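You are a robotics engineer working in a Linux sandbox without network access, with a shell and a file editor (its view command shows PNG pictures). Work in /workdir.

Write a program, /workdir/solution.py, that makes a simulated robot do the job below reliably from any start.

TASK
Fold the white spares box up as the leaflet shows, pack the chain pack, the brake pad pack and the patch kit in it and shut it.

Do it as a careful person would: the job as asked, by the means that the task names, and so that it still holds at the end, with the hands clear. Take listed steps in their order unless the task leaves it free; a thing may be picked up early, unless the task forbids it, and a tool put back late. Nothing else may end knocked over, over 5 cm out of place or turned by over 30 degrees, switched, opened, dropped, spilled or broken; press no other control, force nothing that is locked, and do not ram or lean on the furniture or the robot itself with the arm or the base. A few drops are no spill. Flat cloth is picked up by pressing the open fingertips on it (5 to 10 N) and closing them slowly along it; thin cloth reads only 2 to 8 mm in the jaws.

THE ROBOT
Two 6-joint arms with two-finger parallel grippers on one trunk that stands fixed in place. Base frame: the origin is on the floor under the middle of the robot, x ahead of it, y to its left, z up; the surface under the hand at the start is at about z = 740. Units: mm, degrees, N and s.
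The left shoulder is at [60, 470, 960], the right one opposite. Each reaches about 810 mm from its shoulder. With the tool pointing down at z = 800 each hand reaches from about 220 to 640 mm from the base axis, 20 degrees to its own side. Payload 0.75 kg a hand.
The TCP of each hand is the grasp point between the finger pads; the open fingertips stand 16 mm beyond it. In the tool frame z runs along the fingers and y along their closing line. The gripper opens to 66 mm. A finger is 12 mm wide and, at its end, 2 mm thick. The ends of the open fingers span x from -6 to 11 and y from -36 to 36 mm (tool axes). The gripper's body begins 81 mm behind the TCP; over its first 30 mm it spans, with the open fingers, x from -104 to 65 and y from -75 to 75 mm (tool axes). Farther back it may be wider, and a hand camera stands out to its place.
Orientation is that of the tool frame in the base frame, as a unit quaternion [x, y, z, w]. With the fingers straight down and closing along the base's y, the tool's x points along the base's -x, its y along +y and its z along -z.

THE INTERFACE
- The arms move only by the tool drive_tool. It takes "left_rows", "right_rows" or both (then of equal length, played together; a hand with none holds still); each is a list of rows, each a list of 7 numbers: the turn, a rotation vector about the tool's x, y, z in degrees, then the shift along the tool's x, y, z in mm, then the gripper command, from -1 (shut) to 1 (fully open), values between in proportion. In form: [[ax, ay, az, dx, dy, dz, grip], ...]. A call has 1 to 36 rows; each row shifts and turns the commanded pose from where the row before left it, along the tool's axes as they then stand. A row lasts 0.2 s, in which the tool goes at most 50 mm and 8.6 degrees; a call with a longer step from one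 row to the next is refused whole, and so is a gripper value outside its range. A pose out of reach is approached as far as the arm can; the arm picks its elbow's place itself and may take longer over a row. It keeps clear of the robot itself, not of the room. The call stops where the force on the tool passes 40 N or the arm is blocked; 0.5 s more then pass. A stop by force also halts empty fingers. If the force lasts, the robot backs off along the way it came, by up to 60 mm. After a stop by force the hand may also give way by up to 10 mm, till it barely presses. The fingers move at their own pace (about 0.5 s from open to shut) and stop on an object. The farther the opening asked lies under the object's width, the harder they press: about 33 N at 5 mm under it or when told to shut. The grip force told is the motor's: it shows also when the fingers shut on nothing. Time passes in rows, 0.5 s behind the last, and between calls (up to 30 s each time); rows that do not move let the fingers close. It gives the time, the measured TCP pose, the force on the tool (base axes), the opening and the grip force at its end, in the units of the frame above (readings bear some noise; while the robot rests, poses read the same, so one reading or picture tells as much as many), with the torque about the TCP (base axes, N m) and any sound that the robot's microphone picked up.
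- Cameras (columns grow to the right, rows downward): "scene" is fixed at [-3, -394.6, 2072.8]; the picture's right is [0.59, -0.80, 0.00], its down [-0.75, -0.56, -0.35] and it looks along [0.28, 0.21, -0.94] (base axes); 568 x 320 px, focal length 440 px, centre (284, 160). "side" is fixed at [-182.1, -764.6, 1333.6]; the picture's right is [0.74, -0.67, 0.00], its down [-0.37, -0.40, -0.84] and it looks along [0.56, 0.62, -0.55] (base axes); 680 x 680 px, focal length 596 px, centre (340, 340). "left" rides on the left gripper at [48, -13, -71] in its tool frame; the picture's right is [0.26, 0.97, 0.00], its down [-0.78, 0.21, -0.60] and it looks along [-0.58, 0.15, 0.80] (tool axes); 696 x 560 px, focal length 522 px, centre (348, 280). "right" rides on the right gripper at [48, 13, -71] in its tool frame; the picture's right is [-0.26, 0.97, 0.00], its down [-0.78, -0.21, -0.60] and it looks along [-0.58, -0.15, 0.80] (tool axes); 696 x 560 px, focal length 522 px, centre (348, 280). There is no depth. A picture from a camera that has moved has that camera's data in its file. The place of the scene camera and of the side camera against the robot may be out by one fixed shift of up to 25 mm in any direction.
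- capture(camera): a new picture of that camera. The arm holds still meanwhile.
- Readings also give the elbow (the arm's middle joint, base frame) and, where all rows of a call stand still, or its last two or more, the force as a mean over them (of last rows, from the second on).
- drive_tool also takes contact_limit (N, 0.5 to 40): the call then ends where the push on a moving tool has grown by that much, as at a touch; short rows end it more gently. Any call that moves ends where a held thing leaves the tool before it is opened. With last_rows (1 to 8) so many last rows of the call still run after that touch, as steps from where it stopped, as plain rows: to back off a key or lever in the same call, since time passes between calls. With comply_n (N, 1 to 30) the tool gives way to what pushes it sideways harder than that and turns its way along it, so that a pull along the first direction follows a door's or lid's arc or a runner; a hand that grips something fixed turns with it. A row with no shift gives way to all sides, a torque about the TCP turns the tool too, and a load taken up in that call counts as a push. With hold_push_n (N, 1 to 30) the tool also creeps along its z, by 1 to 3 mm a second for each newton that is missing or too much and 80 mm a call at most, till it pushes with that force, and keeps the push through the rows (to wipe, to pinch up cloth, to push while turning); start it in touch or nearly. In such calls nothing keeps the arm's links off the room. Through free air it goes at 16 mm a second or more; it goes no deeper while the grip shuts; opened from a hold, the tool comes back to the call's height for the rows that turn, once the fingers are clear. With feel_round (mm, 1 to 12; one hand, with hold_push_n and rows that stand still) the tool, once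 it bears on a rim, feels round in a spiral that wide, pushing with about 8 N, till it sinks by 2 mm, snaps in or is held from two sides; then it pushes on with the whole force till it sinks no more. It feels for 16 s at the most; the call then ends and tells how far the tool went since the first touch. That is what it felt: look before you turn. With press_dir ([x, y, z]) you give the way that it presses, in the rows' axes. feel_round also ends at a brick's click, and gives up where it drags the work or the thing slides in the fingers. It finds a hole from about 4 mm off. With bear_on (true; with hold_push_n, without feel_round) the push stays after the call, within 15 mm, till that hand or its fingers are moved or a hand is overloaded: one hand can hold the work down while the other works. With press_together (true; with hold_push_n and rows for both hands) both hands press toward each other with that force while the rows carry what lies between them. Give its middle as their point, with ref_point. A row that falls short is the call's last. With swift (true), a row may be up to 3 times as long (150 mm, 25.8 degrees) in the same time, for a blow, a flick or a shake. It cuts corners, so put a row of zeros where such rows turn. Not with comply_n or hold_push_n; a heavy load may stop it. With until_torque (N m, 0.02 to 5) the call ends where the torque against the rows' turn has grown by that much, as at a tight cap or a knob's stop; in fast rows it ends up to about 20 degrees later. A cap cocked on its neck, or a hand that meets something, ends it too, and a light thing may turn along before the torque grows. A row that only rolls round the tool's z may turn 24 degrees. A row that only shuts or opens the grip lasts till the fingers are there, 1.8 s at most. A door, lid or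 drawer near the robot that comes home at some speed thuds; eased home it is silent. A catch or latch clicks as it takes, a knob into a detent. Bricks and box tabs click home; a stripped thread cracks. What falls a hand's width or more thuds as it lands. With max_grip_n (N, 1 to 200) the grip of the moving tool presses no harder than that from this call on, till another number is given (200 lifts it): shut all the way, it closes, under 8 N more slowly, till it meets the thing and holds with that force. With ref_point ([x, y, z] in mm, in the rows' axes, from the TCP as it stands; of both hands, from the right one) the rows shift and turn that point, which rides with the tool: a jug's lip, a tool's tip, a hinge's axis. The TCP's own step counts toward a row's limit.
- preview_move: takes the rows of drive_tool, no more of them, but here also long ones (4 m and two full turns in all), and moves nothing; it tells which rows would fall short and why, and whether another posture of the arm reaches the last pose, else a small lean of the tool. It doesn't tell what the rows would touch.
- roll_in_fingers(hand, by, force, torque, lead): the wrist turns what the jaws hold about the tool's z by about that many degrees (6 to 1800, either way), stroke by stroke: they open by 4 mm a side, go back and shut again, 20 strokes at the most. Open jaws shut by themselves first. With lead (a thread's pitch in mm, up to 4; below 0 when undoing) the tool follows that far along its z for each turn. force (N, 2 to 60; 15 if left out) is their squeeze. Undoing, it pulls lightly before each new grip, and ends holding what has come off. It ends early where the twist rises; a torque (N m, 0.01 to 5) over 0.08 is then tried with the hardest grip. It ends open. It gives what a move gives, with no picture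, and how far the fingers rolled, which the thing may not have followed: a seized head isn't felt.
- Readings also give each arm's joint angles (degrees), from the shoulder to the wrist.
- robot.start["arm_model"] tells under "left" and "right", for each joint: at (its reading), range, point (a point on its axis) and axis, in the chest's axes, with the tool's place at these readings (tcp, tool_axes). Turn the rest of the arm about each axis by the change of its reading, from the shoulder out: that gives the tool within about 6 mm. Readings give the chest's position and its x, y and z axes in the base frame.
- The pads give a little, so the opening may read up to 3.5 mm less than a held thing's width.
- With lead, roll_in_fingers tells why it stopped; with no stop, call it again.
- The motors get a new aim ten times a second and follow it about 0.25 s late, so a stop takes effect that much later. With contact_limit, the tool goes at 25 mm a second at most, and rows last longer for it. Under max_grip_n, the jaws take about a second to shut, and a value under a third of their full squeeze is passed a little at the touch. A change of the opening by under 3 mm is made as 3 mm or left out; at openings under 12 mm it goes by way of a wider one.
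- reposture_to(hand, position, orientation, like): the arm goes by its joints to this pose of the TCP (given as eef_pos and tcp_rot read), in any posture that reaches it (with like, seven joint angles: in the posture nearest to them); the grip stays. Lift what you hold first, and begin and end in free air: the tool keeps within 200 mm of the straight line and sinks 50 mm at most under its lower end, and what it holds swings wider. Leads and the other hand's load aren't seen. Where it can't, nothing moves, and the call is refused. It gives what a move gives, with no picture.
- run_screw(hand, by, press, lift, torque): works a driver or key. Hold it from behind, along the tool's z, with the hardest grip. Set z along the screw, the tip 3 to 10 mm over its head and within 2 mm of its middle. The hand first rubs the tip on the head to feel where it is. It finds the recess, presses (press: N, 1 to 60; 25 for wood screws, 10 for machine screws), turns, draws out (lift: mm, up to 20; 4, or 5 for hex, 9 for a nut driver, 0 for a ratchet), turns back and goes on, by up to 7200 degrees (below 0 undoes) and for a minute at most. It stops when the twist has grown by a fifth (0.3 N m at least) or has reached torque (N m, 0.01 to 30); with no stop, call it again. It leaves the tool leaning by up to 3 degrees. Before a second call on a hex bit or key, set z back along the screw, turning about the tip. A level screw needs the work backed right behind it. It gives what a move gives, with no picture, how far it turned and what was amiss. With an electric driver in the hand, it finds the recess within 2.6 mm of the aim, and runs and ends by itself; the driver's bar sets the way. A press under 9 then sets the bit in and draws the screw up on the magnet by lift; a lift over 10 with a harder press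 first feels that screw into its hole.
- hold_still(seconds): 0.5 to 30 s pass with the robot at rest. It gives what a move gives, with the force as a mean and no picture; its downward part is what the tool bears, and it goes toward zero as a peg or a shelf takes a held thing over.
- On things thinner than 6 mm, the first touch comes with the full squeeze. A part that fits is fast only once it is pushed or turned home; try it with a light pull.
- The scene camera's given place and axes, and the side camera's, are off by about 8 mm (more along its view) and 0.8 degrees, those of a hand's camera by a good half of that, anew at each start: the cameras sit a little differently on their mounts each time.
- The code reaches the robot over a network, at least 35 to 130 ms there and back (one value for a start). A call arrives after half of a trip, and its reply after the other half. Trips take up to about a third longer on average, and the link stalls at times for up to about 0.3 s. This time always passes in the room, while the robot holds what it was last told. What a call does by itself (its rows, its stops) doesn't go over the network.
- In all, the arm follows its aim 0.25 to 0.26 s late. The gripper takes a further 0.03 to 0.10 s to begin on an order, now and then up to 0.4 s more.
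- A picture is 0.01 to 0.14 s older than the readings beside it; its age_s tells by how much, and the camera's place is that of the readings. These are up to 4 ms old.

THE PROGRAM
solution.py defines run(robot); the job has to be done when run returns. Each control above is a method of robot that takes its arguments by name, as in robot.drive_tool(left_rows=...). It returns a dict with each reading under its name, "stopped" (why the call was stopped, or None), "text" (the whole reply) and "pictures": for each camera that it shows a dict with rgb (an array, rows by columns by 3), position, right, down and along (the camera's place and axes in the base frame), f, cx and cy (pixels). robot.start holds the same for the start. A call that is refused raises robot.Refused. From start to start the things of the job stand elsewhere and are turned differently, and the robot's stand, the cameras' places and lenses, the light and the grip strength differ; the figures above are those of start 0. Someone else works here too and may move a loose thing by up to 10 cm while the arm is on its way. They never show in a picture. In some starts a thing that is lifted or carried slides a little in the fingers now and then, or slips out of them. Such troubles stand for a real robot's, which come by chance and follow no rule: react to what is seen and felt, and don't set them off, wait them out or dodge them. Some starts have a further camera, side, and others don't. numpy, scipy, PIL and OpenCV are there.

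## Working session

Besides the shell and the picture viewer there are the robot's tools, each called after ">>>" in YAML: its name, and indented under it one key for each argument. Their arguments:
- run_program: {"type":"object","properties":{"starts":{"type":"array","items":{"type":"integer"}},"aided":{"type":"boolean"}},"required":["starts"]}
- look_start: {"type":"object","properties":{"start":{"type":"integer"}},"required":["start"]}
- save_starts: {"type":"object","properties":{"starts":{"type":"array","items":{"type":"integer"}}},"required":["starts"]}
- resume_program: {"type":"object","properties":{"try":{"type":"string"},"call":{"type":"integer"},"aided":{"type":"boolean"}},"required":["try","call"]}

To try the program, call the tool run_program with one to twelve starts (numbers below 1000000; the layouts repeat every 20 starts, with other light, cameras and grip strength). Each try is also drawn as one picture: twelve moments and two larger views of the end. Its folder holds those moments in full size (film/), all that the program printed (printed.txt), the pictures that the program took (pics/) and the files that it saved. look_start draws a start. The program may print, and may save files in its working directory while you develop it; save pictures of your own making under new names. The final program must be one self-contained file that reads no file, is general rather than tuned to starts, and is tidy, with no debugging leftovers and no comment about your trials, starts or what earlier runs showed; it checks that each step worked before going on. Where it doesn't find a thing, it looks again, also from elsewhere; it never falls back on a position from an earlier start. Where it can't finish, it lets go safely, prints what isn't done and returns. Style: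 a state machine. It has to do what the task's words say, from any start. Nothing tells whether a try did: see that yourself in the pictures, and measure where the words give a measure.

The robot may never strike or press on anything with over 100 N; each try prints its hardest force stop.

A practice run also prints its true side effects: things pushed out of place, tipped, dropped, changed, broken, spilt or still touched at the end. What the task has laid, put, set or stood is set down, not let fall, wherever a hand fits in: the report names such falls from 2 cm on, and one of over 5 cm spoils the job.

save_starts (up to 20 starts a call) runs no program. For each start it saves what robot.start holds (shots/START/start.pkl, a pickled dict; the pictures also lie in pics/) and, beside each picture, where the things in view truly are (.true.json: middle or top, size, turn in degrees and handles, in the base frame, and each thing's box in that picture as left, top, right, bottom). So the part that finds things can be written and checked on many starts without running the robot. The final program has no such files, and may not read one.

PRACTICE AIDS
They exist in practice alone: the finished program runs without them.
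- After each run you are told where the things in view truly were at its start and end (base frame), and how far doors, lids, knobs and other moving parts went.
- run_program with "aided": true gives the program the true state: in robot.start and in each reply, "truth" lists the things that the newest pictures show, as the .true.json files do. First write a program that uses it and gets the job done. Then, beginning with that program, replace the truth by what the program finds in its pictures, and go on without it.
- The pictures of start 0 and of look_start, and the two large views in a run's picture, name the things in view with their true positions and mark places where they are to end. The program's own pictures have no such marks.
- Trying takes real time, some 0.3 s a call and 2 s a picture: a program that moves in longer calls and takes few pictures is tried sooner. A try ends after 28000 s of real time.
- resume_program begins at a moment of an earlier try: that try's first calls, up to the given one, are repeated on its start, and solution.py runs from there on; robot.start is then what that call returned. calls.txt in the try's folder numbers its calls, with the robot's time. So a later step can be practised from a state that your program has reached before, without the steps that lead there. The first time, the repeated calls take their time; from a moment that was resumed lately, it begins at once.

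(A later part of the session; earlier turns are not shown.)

View /workdir/runs/112_start214/film.png

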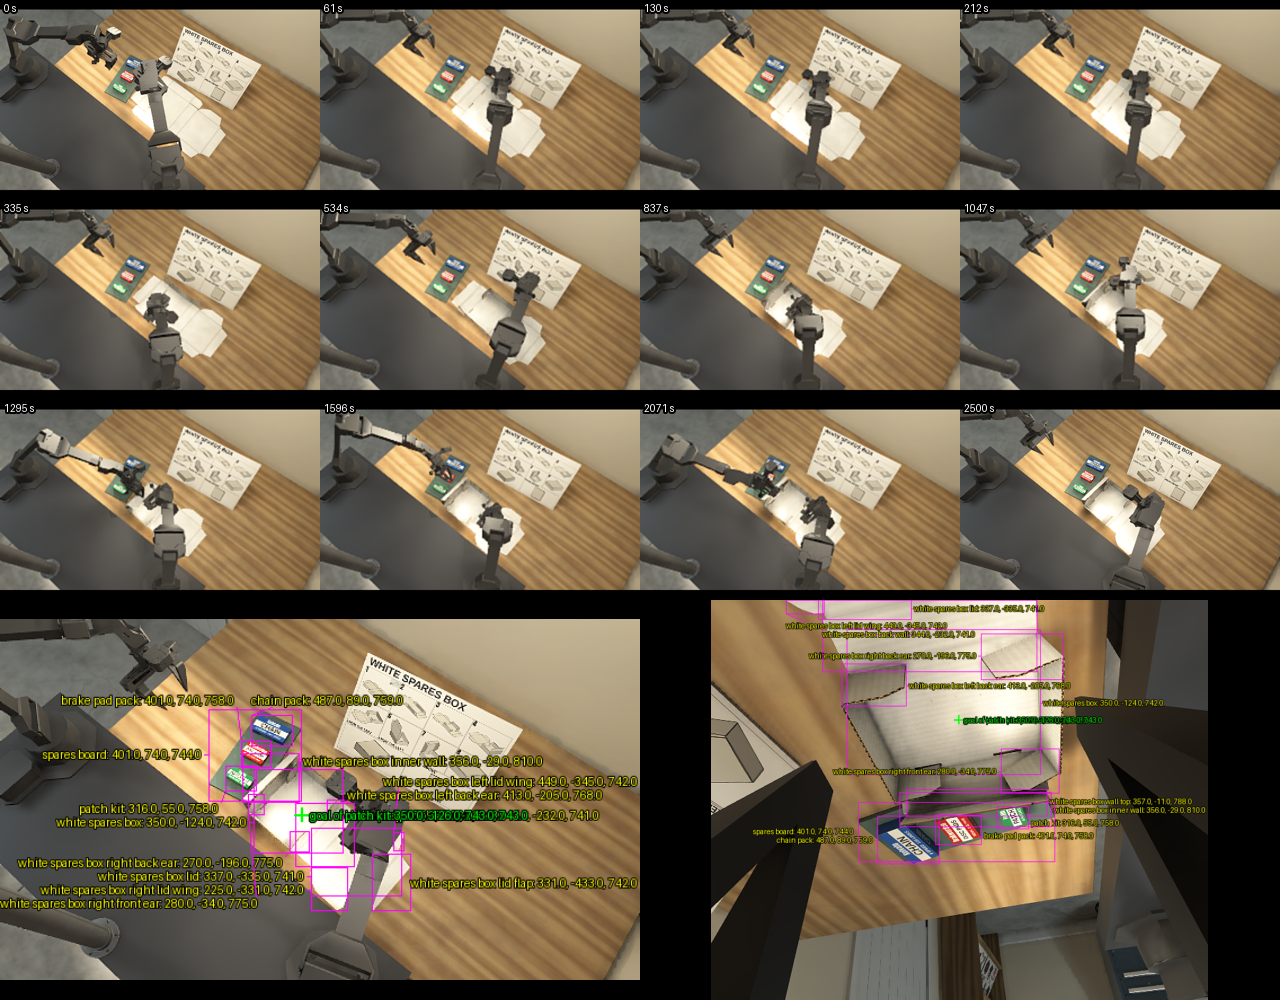

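View /workdir/runs/112_start218/film.png

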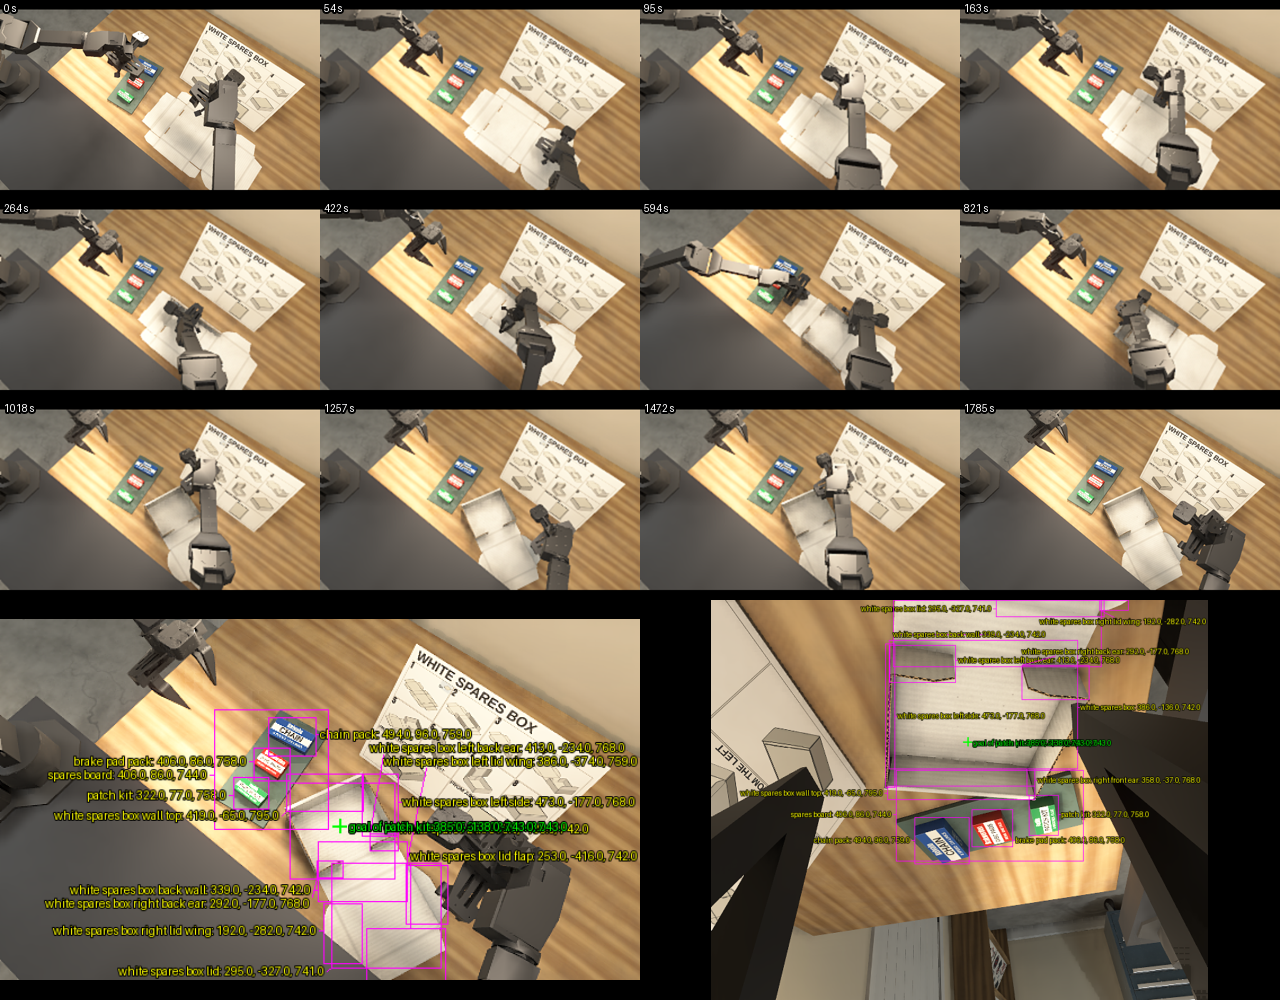

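```bash
cd /workdir/dev; cat a_geom.py
```

```text
"""Folds a roll-end mailer box from its flat blank, packs three spares in it and shuts it.

A hinged model of the blank is fitted to the edges in the pictures, together with the offsets of the arms' joints.
Each crease is bent well past its right angle and held there, since card springs back. The state machine, Job,
checks the fitted box before each step and repeats what has not worked.
"""
import copy
import re
from collections import Counter
from itertools import product

import cv2
import numpy as np
from scipy.ndimage import map_coordinates
from scipy.spatial.transform import Rotation


# ---------------------------------------------------------------- geometry

def vec(*values):
    return np.array(values, float)


EX, EY, EZ = np.eye(3)
BENCH = 740.0


def unit(v):
    v = np.asarray(v, float)
    return v / np.maximum(np.linalg.norm(v, axis=-1, keepdims=True), 1e-9)


def cos(degrees):
    return np.cos(np.radians(degrees))


def sin(degrees):
    return np.sin(np.radians(degrees))


def wrap(degrees):
    return (degrees + 180) % 360 - 180


def rot(axis, degrees):
    x, y, z = axis
    k = np.array([[0, -z, y], [z, 0, -x], [-y, x, 0]])
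    return np.eye(3) + sin(degrees) * k + (1 - cos(degrees)) * k @ k


def from_rotvec(v):
    return rot(unit(v), np.linalg.norm(v))


def to_rotvec(R):
    return Rotation.from_matrix(R).as_rotvec(degrees=True)


def frame(z, y):
    """The tool's axes for fingers that point along z and close along y."""
    z = unit(z)
    y = unit(np.asarray(y, float) - z * np.dot(y, z))
    return np.column_stack([np.cross(y, z), y, z])


DOWN = frame(-EZ, EY)


# ---------------------------------------------------------------- the arms

HANDS = ("left", "right")
MIRROR = {"left": -1, "right": 1}
SHOULDER = {"left": vec(60, 470, 960), "right": vec(60, -470, 960)}
UPPER_ARM, FOREARM, HAND = vec(59.55, 0, 300), 300.0, 199.75
FLANGE_TO_TOOL = np.array([[0, 0, 1], [0, 1, 0], [-1, 0, 0]], float)
JOINT_MIN, JOINT_MAX = vec(-175, -104, 2, -175, -105, -175), vec(175, 70, 178, 175, 126, 175)
TIP = vec(2.5, 0, 16.6)
FULL_GAP = 66.0


def chain(hand, q):
    """The tool's pose, and a point and the axis of each joint."""
    s = MIRROR[hand]
    waist = rot(EZ, s * q[0])
    upper = waist @ rot(EY, q[1])
    fore = upper @ rot(EY, q[2] - 90)
    rolled = fore @ rot(EX, s * q[3])
    bent = rolled @ rot(EY, q[4])
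    elbow = SHOULDER[hand] + upper @ UPPER_ARM
    wrist = elbow + fore[:, 0] * FOREARM
    points = np.array([SHOULDER[hand], SHOULDER[hand], elbow, wrist, wrist, wrist])
    axes = np.array([s * EZ, waist[:, 1], waist[:, 1], s * fore[:, 0], rolled[:, 1], s * bent[:, 0]])
    return wrist + bent[:, 0] * HAND, bent @ rot(EX, s * q[5]) @ FLANGE_TO_TOOL, points, axes


def joints_for(hand, p, R, near=None):
    """The joint angles for a tool pose, with the wrist turned like `near` if given; None out of reach."""
    s = MIRROR[hand]
    flange = R @ FLANGE_TO_TOOL.T
    d = p - flange[:, 0] * HAND - SHOULDER[hand]
    out, reach, upper = np.hypot(d[0], d[1]), np.linalg.norm(d), np.linalg.norm(UPPER_ARM)
    c = (upper ** 2 + reach ** 2 - FOREARM ** 2) / (2 * upper * reach)
    if abs(c) > 1:
        return None
    rise = np.arctan2(d[2], out) + np.arccos(c)
    waist = np.degrees(np.arctan2(d[1], d[0]))
    shoulder = np.degrees(np.arctan2(UPPER_ARM[2], UPPER_ARM[0]) - rise)
    pitch = -np.degrees(np.arctan2(d[2] - upper * np.sin(rise), out - upper * np.cos(rise)))
    M = (rot(EZ, waist) @ rot(EY, pitch)).T @ flange
    roll, bend, spin = np.degrees([np.arctan2(M[1, 0], -M[2, 0]), np.arccos(np.clip(M[0, 0], -1, 1)),
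                                   np.arctan2(M[0, 1], M[0, 2])])
    arm = (s * waist, shoulder, pitch + 90 - shoulder)
    postures = (vec(*arm, s * roll, bend, s * spin), vec(*arm, wrap(s * roll + 180), -bend, wrap(s * spin + 180)))
    q = postures[0] if near is None else min(postures, key=lambda c: abs(wrap(c[3] - near[3])))
    return q if (q >= JOINT_MIN).all() and (q <= JOINT_MAX).all() else None


def jacobian(hand, q):
    """The TCP's shift (mm) and the tool's turn (degrees) for a degree of each joint."""
    p, _, points, axes = chain(hand, q)
    return np.vstack([np.radians(np.cross(axes, p - points)).T, axes.T])


def cuboid(xs, ys, zs):
    return np.array([(x, y, z) for x in xs for y in ys for z in zs], float)


def gripper_parts(hand, gap):
    """Convex parts of a gripper as corner points in its tool frame."""
    tip = cuboid((-2.3, 7.4), (0, 1.6), (16.6,))
    waist = cuboid((-20, 18), (4.7, 22.5), (-32,))
    heel = cuboid((-25, 28), (6, 28), (-42, -73))
    parts = [(np.vstack(ends) + (0, gap / 2, 0)) * (1, side, 1)
             for side in (-1, 1) for ends in ((tip, waist), (waist, heel))]
    return parts + [cuboid((-26, 22), (-76, 76), (-80, -101)),
                    cuboid((22, 65), MIRROR[hand] * vec(1, 25), (-66, -92)),
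                    cuboid((-105, -30), (-25, 25), (-88, -132)),
                    cuboid((-32, 28), (-28, 28), (-101, -225))]


def arm_parts(hand, q):
    """Convex parts of an arm behind its gripper, in the base frame."""
    _, _, points, _ = chain(hand, q)
    ball = np.vstack([np.eye(3), -np.eye(3), cuboid(*[(-0.6, 0.6)] * 3)])
    foot = SHOULDER[hand] - 120 * EZ
    links = ((foot, points[1], 95), (points[1], points[2], 75), (points[2], points[3], 52))
    return [np.vstack([a + radius * ball, b + radius * ball]) for a, b, radius in links]


# ---------------------------------------------------------------- the box
# Box frame: origin under the middle of the base, u across, v toward the rolled front wall, w up.

CARD = 3.0
HALF_U, HALF_V, WALL, RIM = 96.5, 81.5, 53.3, 6.6
EAR_V, FLAP_V = 78.2, -288.0


def symmetric(half):
    return half + [(-u, v) for u, v in reversed(half)]


def make_panels():
    """name: (parent, a point on its crease, the crease's axis, outline in the flat blank)."""
    panels = {
        "base": (None, (0, 0), EX, symmetric([(96.5, -81.5), (96.5, 81.5)])),
        "front": ("base", (0, 81.5), EX, symmetric([(97.8, 81.5), (97.8, 134.8)])),
        "rim": ("front", (0, 134.8), EX, symmetric([(94.3, 134.8), (94.3, 141.4)])),
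        "inner": ("rim", (0, 141.4), EX, symmetric([(94.2, 141.4), (91.4, 193.5), (71, 193.5), (68, 196.4),
                                                    (38, 196.4), (35, 193.5)])),
        "back": ("base", (0, -81.5), -EX, symmetric([(96.5, -134.5), (96.5, -81.5)])),
        "lid": ("back", (0, -134.5), -EX, symmetric([(92.5, -288), (92.5, -134.5)])),
        "flap": ("lid", (0, -288), -EX, symmetric([(76, -334), (88.2, -288)]))}
    wing = [(92.5, -282.3), (137.7, -264.8), (137.7, -191), (125.5, -168), (114.4, -153), (101.4, -143), (92.5, -140)]
    side = [(96.5, -78.2), (150, -78.2), (150, 78.2), (96.5, 78.2)]
    ear = [(99, 78.2), (148.3, 78.2), (148.3, 118.8), (138.2, 139), (99, 139)]
    for name, s in (("far", 1), ("near", -1)):
        def mirrored(outline, t=1):
            return [(s * u, t * v) for u, v in outline][::s * t]
        panels[name + " side"] = ("base", (s * 96.5, 0), -s * EY, mirrored(side))
        panels[name + " front ear"] = (name + " side", (s * 124, 78.2), EX, mirrored(ear))
        panels[name + " back ear"] = (name + " side", (s * 124, -78.2), -EX, mirrored(ear, -1))
        panels[name + " wing"] = ("lid", (s * 92.5, -211), -s * EY, mirrored(wing))
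    return {name: (parent, vec(*point, CARD / 2), axis, np.array(outline, float))
            for name, (parent, point, axis, outline) in panels.items()}


PANELS = make_panels()
CREASES = [name for name in PANELS if name != "base"]
SLOTS = [np.array([(s * 53.3 + du, v) for du, v in ((-18.2, 73.3), (-18.2, 77.6), (18.2, 77.6), (18.2, 73.3))])
         for s in (-1, 1)]


class Box:
    """The box's pose and the angle of each crease."""
    POSE = ["x", "y", "z", "roll", "pitch", "yaw"]

    def __init__(self, **values):
        self.values = {**dict.fromkeys(self.POSE + CREASES, 0.0), "z": BENCH, **values}
        v = self.values
        self.origin = vec(v["x"], v["y"], v["z"])
        self.R = from_rotvec((v["roll"], v["pitch"], 0)) @ rot(EZ, v["yaw"])
        self.u, self.v = self.R[:, 0], self.R[:, 1]
        self.placed = {"base": (self.R, self.origin)}
        for name in CREASES:
            parent, point, axis, _ = PANELS[name]
            R, t = self.placed[parent]
            turn = rot(axis, v[name])
            self.placed[name] = (R @ turn, R @ (point - turn @ point) + t)

    def __getitem__(self, name):
        return self.values[name]

    def but(self, changes):
        return Box(**{**self.values, **changes})

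    def at(self, u, v, w=0.0, panel="base"):
        """Where a point of the flat blank is now."""
        R, t = self.placed[panel]
        return R @ vec(u, v, w) + t

    def crease(self, name):
        parent, point, axis, _ = PANELS[name]
        R, t = self.placed[parent]
        return R @ point + t, R @ axis


def creases_of(name):
    """The two creases of the front wall's rim lie so close together that they are worked as one."""
    return ("rim", "inner") if name == "inner" else (name,)


def bend(box, name):
    return sum(box[crease] for crease in creases_of(name))


def middle_of(box, panel):
    outline = PANELS[panel][3]
    return box.at(*(outline.min(0) + outline.max(0)) / 2, CARD, panel)
```

```bash
cd /workdir/dev; cat h_job.py; cat d_sight.py
```

```text
# ---------------------------------------------------------------- the job

SIDES = {"far side": (392, 22), "near side": (404, 14)}                          # the box's x for folding each, and its slack
EARS = {"far front ear": (78, 150, -30), "near front ear": (78, 150, 65),        # least angle, angle to turn it to,
        "far back ear": (88, 158, 65), "near back ear": (88, 158, 65)}           # and where the left hand is out of the way
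WINGS = {"far wing": -18, "near wing": 6}                                        # the box's yaw for folding each
STEPS = {"survey": "find the blank", "sides": "fold the side walls up", "ears": "turn the ears in",
         "rim": "crease the front wall", "front": "roll the front wall and lock its tabs",
         "wings": "fold the lid's wings", "flap": "fold the lid's flap", "lid": "raise the back wall and the lid",
         "packs": "pack the three spares", "shut": "shut the box"}
MOST_TURNS = 50


class Job:
    """The state machine. A state checks the box; it either names the next state, or acts once and is run again."""

    def __init__(self, robot):
        self.robot, self.body = robot, Body(robot)
        self.sight = Sight(self.body)
        self.lookout = Lookout(self.body, self.sight)
        self.folds = Folds(self.lookout)
        self.packing = Packing(self.folds)
        self.state, self.turns, self.tries = "survey", Counter(), Counter()
        self.unsure, self.moves, self.held_at, self.in_box = False, 0, None, []

    def run(self):
        while self.state != "done" and self.turns[self.state] < MOST_TURNS:
            self.turns[self.state] += 1
            try:
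                if self.unsure:
                    self.lookout.inspect()
                self.unsure = self.state not in ("survey", "packs")
                following = getattr(self, self.state)()
                if following:
                    self.state, self.unsure = following, False
                    checkpoint(self, following) #dev
            except (Setback, self.robot.Refused, ValueError) as trouble:
                print(f"Trying again to {STEPS[self.state]}: {trouble}")
                self.moves = -isinstance(trouble, OutOfReach)
                self.recover()
        self.clear_away()
        if self.state != "done":
            print("Not done:", "; ".join(list(STEPS.values())[list(STEPS).index(self.state):]) + ".")
        elif not self.folds.tabs_home():
            print("The box is folded, packed and shut, but a tab of its front wall was not heard to click home.")
        else:
            print("The box is folded, packed and shut.")

    def recover(self):
        """Lets go, draws the hands back from the work and doubts what was believed."""
        self.lookout.pressing.clear()
        self.unsure = self.state != "survey"
        self.sight.stirred(10, 3)
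        for hand, arm in self.body.arms.items():
            try:
                here = arm.pose()
                if here.tip()[2] < self.sight.headroom() - 10:
                    loose = Pose(here.tip(), here.R, here.gap, grip=min(FULL_GAP, here.gap + 15))
                    self.body.work(hand, loose, backed_off(loose, 50), backed_off(loose, 50).shifted(50 * EZ), max_grip_n=200)
                self.body.anchor(hand)
            except (Setback, self.robot.Refused):
                continue

    def clear_away(self):
        if self.lookout.pressing:
            self.recover()
        for hand in HANDS:
            try:
                self.lookout.stand_by(hand)
            except (Setback, self.robot.Refused):
                self.recover()

    def moved_to(self, x, y, yaw, slack):
        """Moves the box toward a place if it lies too far from it, and tells whether it had to."""
        box = self.sight.box
        goal = box.but({"x": x, "y": y, "yaw": yaw})
        misses = {panel: np.linalg.norm((middle_of(goal, panel) - middle_of(box, panel))[:2]) for panel in ("lid", "front")}
        patience = np.interp(self.moves, (-1, 0, 1, 7), (0.3, 1, 1, 3))
        if max(np.linalg.norm(goal.origin - box.origin) / slack, abs(wrap(yaw - box["yaw"])) / max(5, slack / 5)) < patience:
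            self.moves = 0
            return False
        self.moves, self.unsure = self.moves + 1, True
        if max(box[side] for side in SIDES) > 55:
            self.folds.carry(x, y, yaw)
        else:
            leading = "lid" if y < box["y"] else "front"
            panel = leading if misses[leading] > 30 else max(misses, key=misses.get)
            self.folds.shove(panel, middle_of(goal, panel))
        return True

    def survey(self):
        self.lookout.survey()
        return "sides"

    def sides(self):
        box = self.sight.box
        side = next((side for side in SIDES if box[side] < 85 and self.tries[side] < 2), None)
        if side is None:
            return "ears"
        if self.moved_to(SIDES[side][0], -222, 0, SIDES[side][1]):
            return None
        if box[side] < 36:
            self.folds.thumb_stroke(side)
        elif box[side] < 55:
            self.folds.fold_over(side, 120)
        else:
            self.folds.pinch_and_lean(side, 15)
            self.tries[side] += 1
        return None

    def ears(self):
        ear = next((ear for ear in EARS if self.sight.box[ear] < EARS[ear][0] and self.tries[ear] < 4), None)
        if "left" in self.lookout.pressing and (ear is None or EARS[ear][2] != self.held_at):
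            self.folds.lift_off("left")
        if ear is None:
            return "rim"
        _, goal, self.held_at = EARS[ear]
        if "left" not in self.lookout.pressing:
            self.lookout.stand_by("left")
            if self.moved_to(370, -246, 0, 15):
                return None
            self.lookout.stand_by("right")
            self.folds.hold_down((self.held_at, 175), "inner")
        self.folds.fold_ear(ear, goal + 4 * self.tries[ear])
        self.tries[ear] += 1
        return None

    def rim(self):
        """Bends the front wall's three creases while it lies flat, so that it rolls over by itself when it is raised."""
        box, folds = self.sight.box, self.folds
        rolled = bend(box, "inner") > 80
        if rolled and box["front"] > 25:
            return "front"
        self.lookout.stand_by("left")
        if self.moved_to(370, -246, 0, 25):
            return None
        if bend(box, "inner") < 9:
            folds.thumb_stroke("inner")
        elif rolled:
            folds.thumb_stroke("front")
        else:
            first = bend(box, "inner") < 36
            folds.pin(*(((0, 115), "front", 0, (25, 18), 20) if first else ((0, -10), "base", 36, (26, 18))))
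            folds.lever_inner_wall(*((100, -42) if first else (160, 0)))
            folds.lift_off("right")
        return None

    def front(self):
        rolled = self.sight.box["front"] > 80 and bend(self.sight.box, "inner") > 150
        if self.folds.tabs_home() or (rolled and self.tries["tabs"] >= 2):
            return "wings"
        if self.moved_to(340, -128, -3, 10):
            return None
        if rolled:
            self.tries["tabs"] += 1
            self.folds.press_tabs_again()
        else:
            self.folds.roll_front()
        return None

    def crease_lid_panel(self, name, goals):
        if self.sight.box[name] < 36:
            self.folds.thumb_stroke(name)
        else:
            self.folds.fold_over(name, np.interp(self.tries[name], (0, 1, 5), goals))
            self.tries[name] += 1

    def wings(self):
        wing = next((wing for wing in WINGS if self.sight.box[wing] < 88.5 - self.tries[wing] // 2), None)
        if wing is None:
            return "flap"
        if not self.moved_to(400, -140, WINGS[wing], 25):
            self.crease_lid_panel(wing, (158, 159, 172))
        return None

    def flap(self):
        if self.sight.box["flap"] > 66 - self.tries["flap"] // 2:
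            return "lid"
        if not self.moved_to(380, -140, 0, 30):
            self.crease_lid_panel("flap", (126, 124, 138))
        return None

    def lid(self):
        box, holding = self.sight.box, "left" in self.lookout.pressing
        if box["back"] + box["lid"] > 33:
            return self.folds.lift_off("left") if holding else "packs"
        if not holding:
            if self.moved_to(345, -125, -3, 12):
                return None
            self.lookout.stand_by("right")
            self.folds.hold_down((0, 20), "base")
        if box["back"] + box["lid"] < max(3, 15 - 6 * self.tries["lid"]):
            self.folds.lift_lid()
            self.tries["lid"] += 1
        else:
            self.folds.raise_lid()
        return None

    def packs(self):
        name = next((name for name in BERTHS if name not in self.in_box), None)
        if name is None:
            self.in_box = [name for name in BERTHS if self.packing.packed(name)]
            return "shut" if len(self.in_box) == len(BERTHS) else None
        if self.moved_to(345, -125, -3, 25):
            return None
        self.lookout.stand_by("right")
        if self.tries[name] and self.packing.packed(name, 13 if self.tries[name] < 6 else np.inf):
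            self.in_box.append(name)
        else:
            self.tries[name] += 1
            self.packing.pack(name)
        return None

    def shut(self):
        """The lower the lid lies, the flatter a flap would have to be that has stayed outside the front wall."""
        box = self.sight.box
        swing = box["back"] + box["lid"]
        if box["back"] > 80 and swing > 172 and box["flap"] > np.interp(swing, (172, 178), (55, 30)):
            return "done"
        self.lookout.stand_by("left")
        if box["lid"] > 35 or not self.moved_to(345, -125, -3, 45):
            self.folds.shut_lid()
        return None


def run(robot):
    Job(robot).run()


# ---------------------------------------------------------------- keeping track of the box

SAFE = BENCH + 115              # fingertips at this height pass over everything but the raised lid


class Sight:
    """What is believed of the box, of the arms' joint offsets and of the scene camera's errors."""

    def __init__(self, body):
        self.body = body
        doubts = np.r_[500, 500, 0.5, 0.05, 0.05, 180, np.full(len(CREASES), 0.1),
                       np.tile(vec(0.6, 1.0, 1.0, 2.5, 2.5, 2.5), 2), 15, 15, 18, 0.8, 0.8, 0.8]
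        self.values, self.covariance = np.zeros(len(doubts)), np.diag(doubts ** 2)
        self.values[:3] = 400, -200, BENCH
        self.mounts, self.guesses = dict(MOUNT), []
        self.last_q = {hand: arm.read_q for hand, arm in body.arms.items()}

    @property
    def box(self):
        return box_of(self.values)

    def doubt(self, name):
        k = [BOX_VALUES.index(value) for value in creases_of(name)]
        return np.sqrt(self.covariance[np.ix_(k, k)].sum())

    def doubtful(self):
        return [name for name in CREASES if self.doubt(name) > 3 and name != "rim"]

    def headroom(self):
        """A height at which fingertips pass over the box."""
        return max(SAFE, place(self.box, EDGE_PANEL, EDGE_FLAT)[:, 2].max() + 45)

    def expect(self, name, value, doubt):
        """Forgets what was known of a value of the box in favour of this guess."""
        k = BOX_VALUES.index(name)
        self.covariance[k], self.covariance[:, k] = 0, 0
        self.values[k], self.covariance[k, k] = value, doubt ** 2

    def loosen(self, name, doubt):
        k = BOX_VALUES.index(name)
        self.covariance[k, k] += doubt ** 2

    def either(self, creases, *outcomes):
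        """Takes these creases to stand in one of several ways, each given by their angles and one doubt."""
        self.guesses = [[(name, angle, doubt) for name, angle in zip(creases, angles)] for *angles, doubt in outcomes]
        self.assume(self.guesses[0])
        if len(outcomes) == 1:
            self.guesses = []

    def assume(self, guess):
        self.values, self.covariance = self.values.copy(), self.covariance.copy()
        for expected in guess:
            self.expect(*expected)
        return self

    def stirred(self, shift, turn):
        """Allows for the box having slid by about this much, and for its bent creases having crept."""
        for name, doubt in (("x", shift), ("y", shift), ("yaw", turn)):
            self.loosen(name, doubt)
        for name in CREASES:
            if abs(self.box[name]) > 3 and self.doubt(name) < 2:
                self.loosen(name, 0.8)

    def learn_mount(self, hand):
        picture = self.body.robot.capture(camera=hand)["pictures"][hand]
        mount, share = find_mount(hand, picture, self.body.arms[hand].gap)
        if share > 0.6:
            self.mounts[hand] = mount
        return share > 0.6

    def view(self, camera):
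        """A new picture, posed as believed, with the robot masked out."""
        picture = self.body.robot.capture(camera=camera)["pictures"][camera]
        if camera in HANDS:
            arm = self.body.arms[camera]
            p, R = chain(camera, arm.q)[:2]
            turn, place_in_tool = self.mounts[camera]
            view = View(picture, R @ turn, p + R @ place_in_tool, (0.4, 0.15), p)
            view.basis = jacobian(camera, arm.q)
            self.drift(camera)
        else:
            error = self.values[OF_CAMERA[camera]]
            axes = np.column_stack([picture[key] for key in ("right", "down", "along")])
            view = View(picture, from_rotvec(error[3:]) @ axes, picture["position"] + error[:3], (0.3, 0.02))
            view.basis = np.eye(6)
        view.camera = camera
        for hand, arm in self.body.arms.items():
            p, R = chain(hand, arm.q)[:2]
            parts = gripper_parts(hand, arm.gap)
            if hand == camera:
                view.hide([part @ R.T + p for part in parts[:4]], 8)
            else:
                view.hide([part @ R.T + p for part in parts] + arm_parts(hand, arm.q), 10 if camera in HANDS else 4)
        return view

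    def drift(self, hand):
        """The offsets change a little with the posture."""
        q = self.body.arms[hand].read_q
        k = np.arange(len(self.values))[OF_CAMERA[hand]]
        self.covariance[k, k] += (min(1.0, abs(q - self.last_q[hand]).max() / 40) * vec(0.05, 0.1, 0.1, 0.3, 0.3, 0.3)) ** 2
        self.last_q[hand] = q

    def best_fit(self, views):
        """Fits the views from several starts: places on the bench first, then angles of each doubtful crease."""
        def fitted(start, reaches=(12, 6, 3)):
            return Fit(self.values, self.covariance, views, start, reaches)

        def better(best, fits):
            return max([best] + fits, key=lambda fit: fit.merit)
        best = better(fitted(self.values), [fitted(self.values, (24, 12, 6, 3))])
        for view in views:
            own = OF_CAMERA[view.camera]
            astray = np.sqrt(np.diag(view.basis @ self.covariance[own, own] @ view.basis.T))
            shift = np.hypot(max(self.doubt("x"), self.doubt("y")), astray[:3].max() + 3 * astray[3:].max())
            if best.share < 0.85 or best.count < 25 or shift > 20:
                reach, turn = min(200, 6 + 3 * shift), min(180, 2 + 3 * np.hypot(self.doubt("yaw"), astray[5]))
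                view.correct(np.zeros(6))
                start = self.values.copy()
                start[[0, 1, 5]] += search_bench(self.box, view, reach, turn, np.clip(reach / 12, 2.5, 12))
                best = better(best, [fitted(start), fitted(start, (24, 12, 6, 3))])
        for name in self.doubtful() * (1 if best.share > 0.8 else 2):
            k = BOX_VALUES.index(name)
            angles = self.values[k] + self.doubt(name) * np.linspace(-3, 3, 1 + 2 * int(np.ceil(self.doubt(name) / 3)))
            lowest = -45 if name.endswith("ear") else -8
            starts = [np.r_[best.values[:k], angle, best.values[k + 1:]] for angle in angles if lowest < angle < 125]
            best = better(best, [fitted(start, (8, 4, 3)) for start in starts])
        return better(best, [fitted(best.values, (6, 3))])

    def look(self, *cameras, least=40):
        """Updates the belief from new pictures. True if they bear it out, False if they don't, None if they show too little."""
        views = [self.view(camera) for camera in cameras]
        fits = [(copy.copy(self).assume(guess).best_fit(views), guess) for guess in self.guesses or [[]]]
        fit, best = max(fits, key=lambda pair: pair[0].merit)
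        belied = [(name, fit.box[name], 9) for name in CREASES if name != "rim" and fit.belies(name)]
        self.healed = None; self.belied = belied #dev
        if belied and fit.share > 0.5:
            freer = copy.copy(self).assume(best + belied).best_fit(views)
            self.healed = (fit, freer) #dev
            astray = any(abs(freer.box[name] - angle) > 7 and freer.bears_out(name) for name, angle, _ in belied)
            if astray and freer.count > fit.count + 12 and freer.merit > fit.merit + 20:
                log('HEAL', *(SHORT.get(b[0], b[0]) for b in belied)) #dev
                fit, best = freer, best + belied
        self.fit = fit #dev
        if len(fits) > 1: log('merits', *(f'{f.merit:.0f}' for f, _ in fits)) #dev
        if fit.count < least or fit.share < 0.68:
            return False if fit.sought >= 30 and fit.share < 0.5 else None
        rivals = [guess for other, guess in fits if other is not fit and other.merit > fit.merit - 15]
        self.assume(best)
        self.guesses = rivals and rivals + [best]
        unseen = [(name, self.box[name], self.doubt(name)) for name in self.doubtful() if not fit.bears_out(name)]
        self.values, self.covariance = fit.values, fit.covariance
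        self.assume(unseen)
        for hand, arm in self.body.arms.items():
            arm.recalibrate(self.values[OF_CAMERA[hand]])
        return True


def viewpoint(hand, target, heading, tilt, distance):
    """An open hand whose camera looks at a target along a heading, past the fingertips."""
    turn, place_in_tool = MOUNT[hand]
    R = frame(heading * sin(tilt) - EZ * cos(tilt), np.cross(EZ, heading))
    return Pose(target + R @ (TIP - place_in_tool - distance * turn @ unit((0, -0.2, 1))), R, FULL_GAP)


class Lookout:
    """Takes the hands' cameras to where they show the box."""

    def __init__(self, body, sight):
        self.body, self.sight, self.arms = body, sight, body.arms
        self.pressing = set()

    def go(self, hand, poses):
        """Goes to the first of these poses that is within easy reach."""
        pose = next((pose for pose in poses if self.arms[hand].strain([pose]) < 40), None)
        if pose is None:
            return False
        aim = self.arms[hand].aim
        if np.linalg.norm(pose.tip() - aim.tip()) > 30 or abs(pose.R - aim.R).max() > 0.15 or aim.grip < FULL_GAP:
            self.body.travel(hand, pose, self.sight.headroom() if hand == "right" else SAFE)
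        return True

    def stand_by(self, hand):
        """Takes a hand out of the other's way, to where it watches the box from the front or from behind."""
        middle = np.clip(self.sight.box.origin, (320, -300, BENCH + 20), (430, -100, BENCH + 20))
        if hand == "left":
            self.go(hand, [viewpoint(hand, middle - 60 * EY, -EY, 32, 560)])
        else:
            self.go(hand, [viewpoint(hand, middle, EY, 15, distance) for distance in (430, 400)])

    def survey(self):
        """Finds the blank, and learns from it where the hands and their cameras truly are."""
        sight = self.sight
        for hand in HANDS:
            self.body.anchor(hand)
        found = sight.look("scene")
        for hand in HANDS:
            if not sight.learn_mount(hand):
                self.stand_by(hand)
                sight.learn_mount(hand)
        for hand in HANDS:
            if not found:
                self.stand_by(hand)
                found = sight.look("scene")
        if not found and not sight.look("right"):
            raise Setback("the blank is not to be seen")
        sight.look("right")
        self.stand_by("right")
        sight.look("right")
        for u, v, spin in ((0, 190, 0), (-40, 200, 70), (0, 200, -60)):
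            tip = sight.box.at(u, v, 150)
            if self.go("left", [Pose(tip, leaning("left", tip, tilt, spin), FULL_GAP) for tilt in (22, 32)]):
                sight.look("left")
        self.stand_by("left")
        for u, v, spin in ((20, 60, 90), (20, -120, -80), (-40, 0, 0)):
            tip = sight.box.at(u, v, 170)
            if self.go("right", [Pose(tip, rot(EZ, spin) @ DOWN, FULL_GAP), Pose(tip, leaning("right", tip, 25), FULL_GAP)]):
                sight.look("right")

    def inspect(self):
        """Looks, from further sides if need be, until the box's place and the angles of its creases are known."""
        sight, misses = self.sight, 0
        if "left" not in self.pressing:
            self.stand_by("left")
        for heading in (None, 45, 135, 90, 0, 180):
            if heading is not None:
                panel = (sight.doubtful() + ["base"])[0] if not misses else "base"
                target = middle_of(sight.box, panel)
                distance = 300 + 50 * (panel == "base") + max(0, sight.headroom() - target[2] - 130)
                poses = [viewpoint("right", target, rot(EZ, heading) @ EX, tilt, distance) for tilt in (12, 0, 25)]
                if not self.go("right", poses):
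                    continue
            seen = sight.look(*(hand for hand in HANDS if hand not in self.pressing), *["scene"] * (misses > 0))
            if seen and not sight.doubtful() and not sight.guesses:
                return
            misses = 0 if seen else misses + 1
            if misses:
                sight.stirred(12 * misses ** 2, 3 * misses ** 2)
            for name in CREASES if misses == 2 else ():
                if sight.box[name] > 3 and name != "rim":
                    sight.loosen(name, 8)
        if misses:
            raise Setback("the box is not to be made out")
        sight.guesses = []
        sight.assume([(name, sight.box[name], 2) for name in sight.doubtful()])
```

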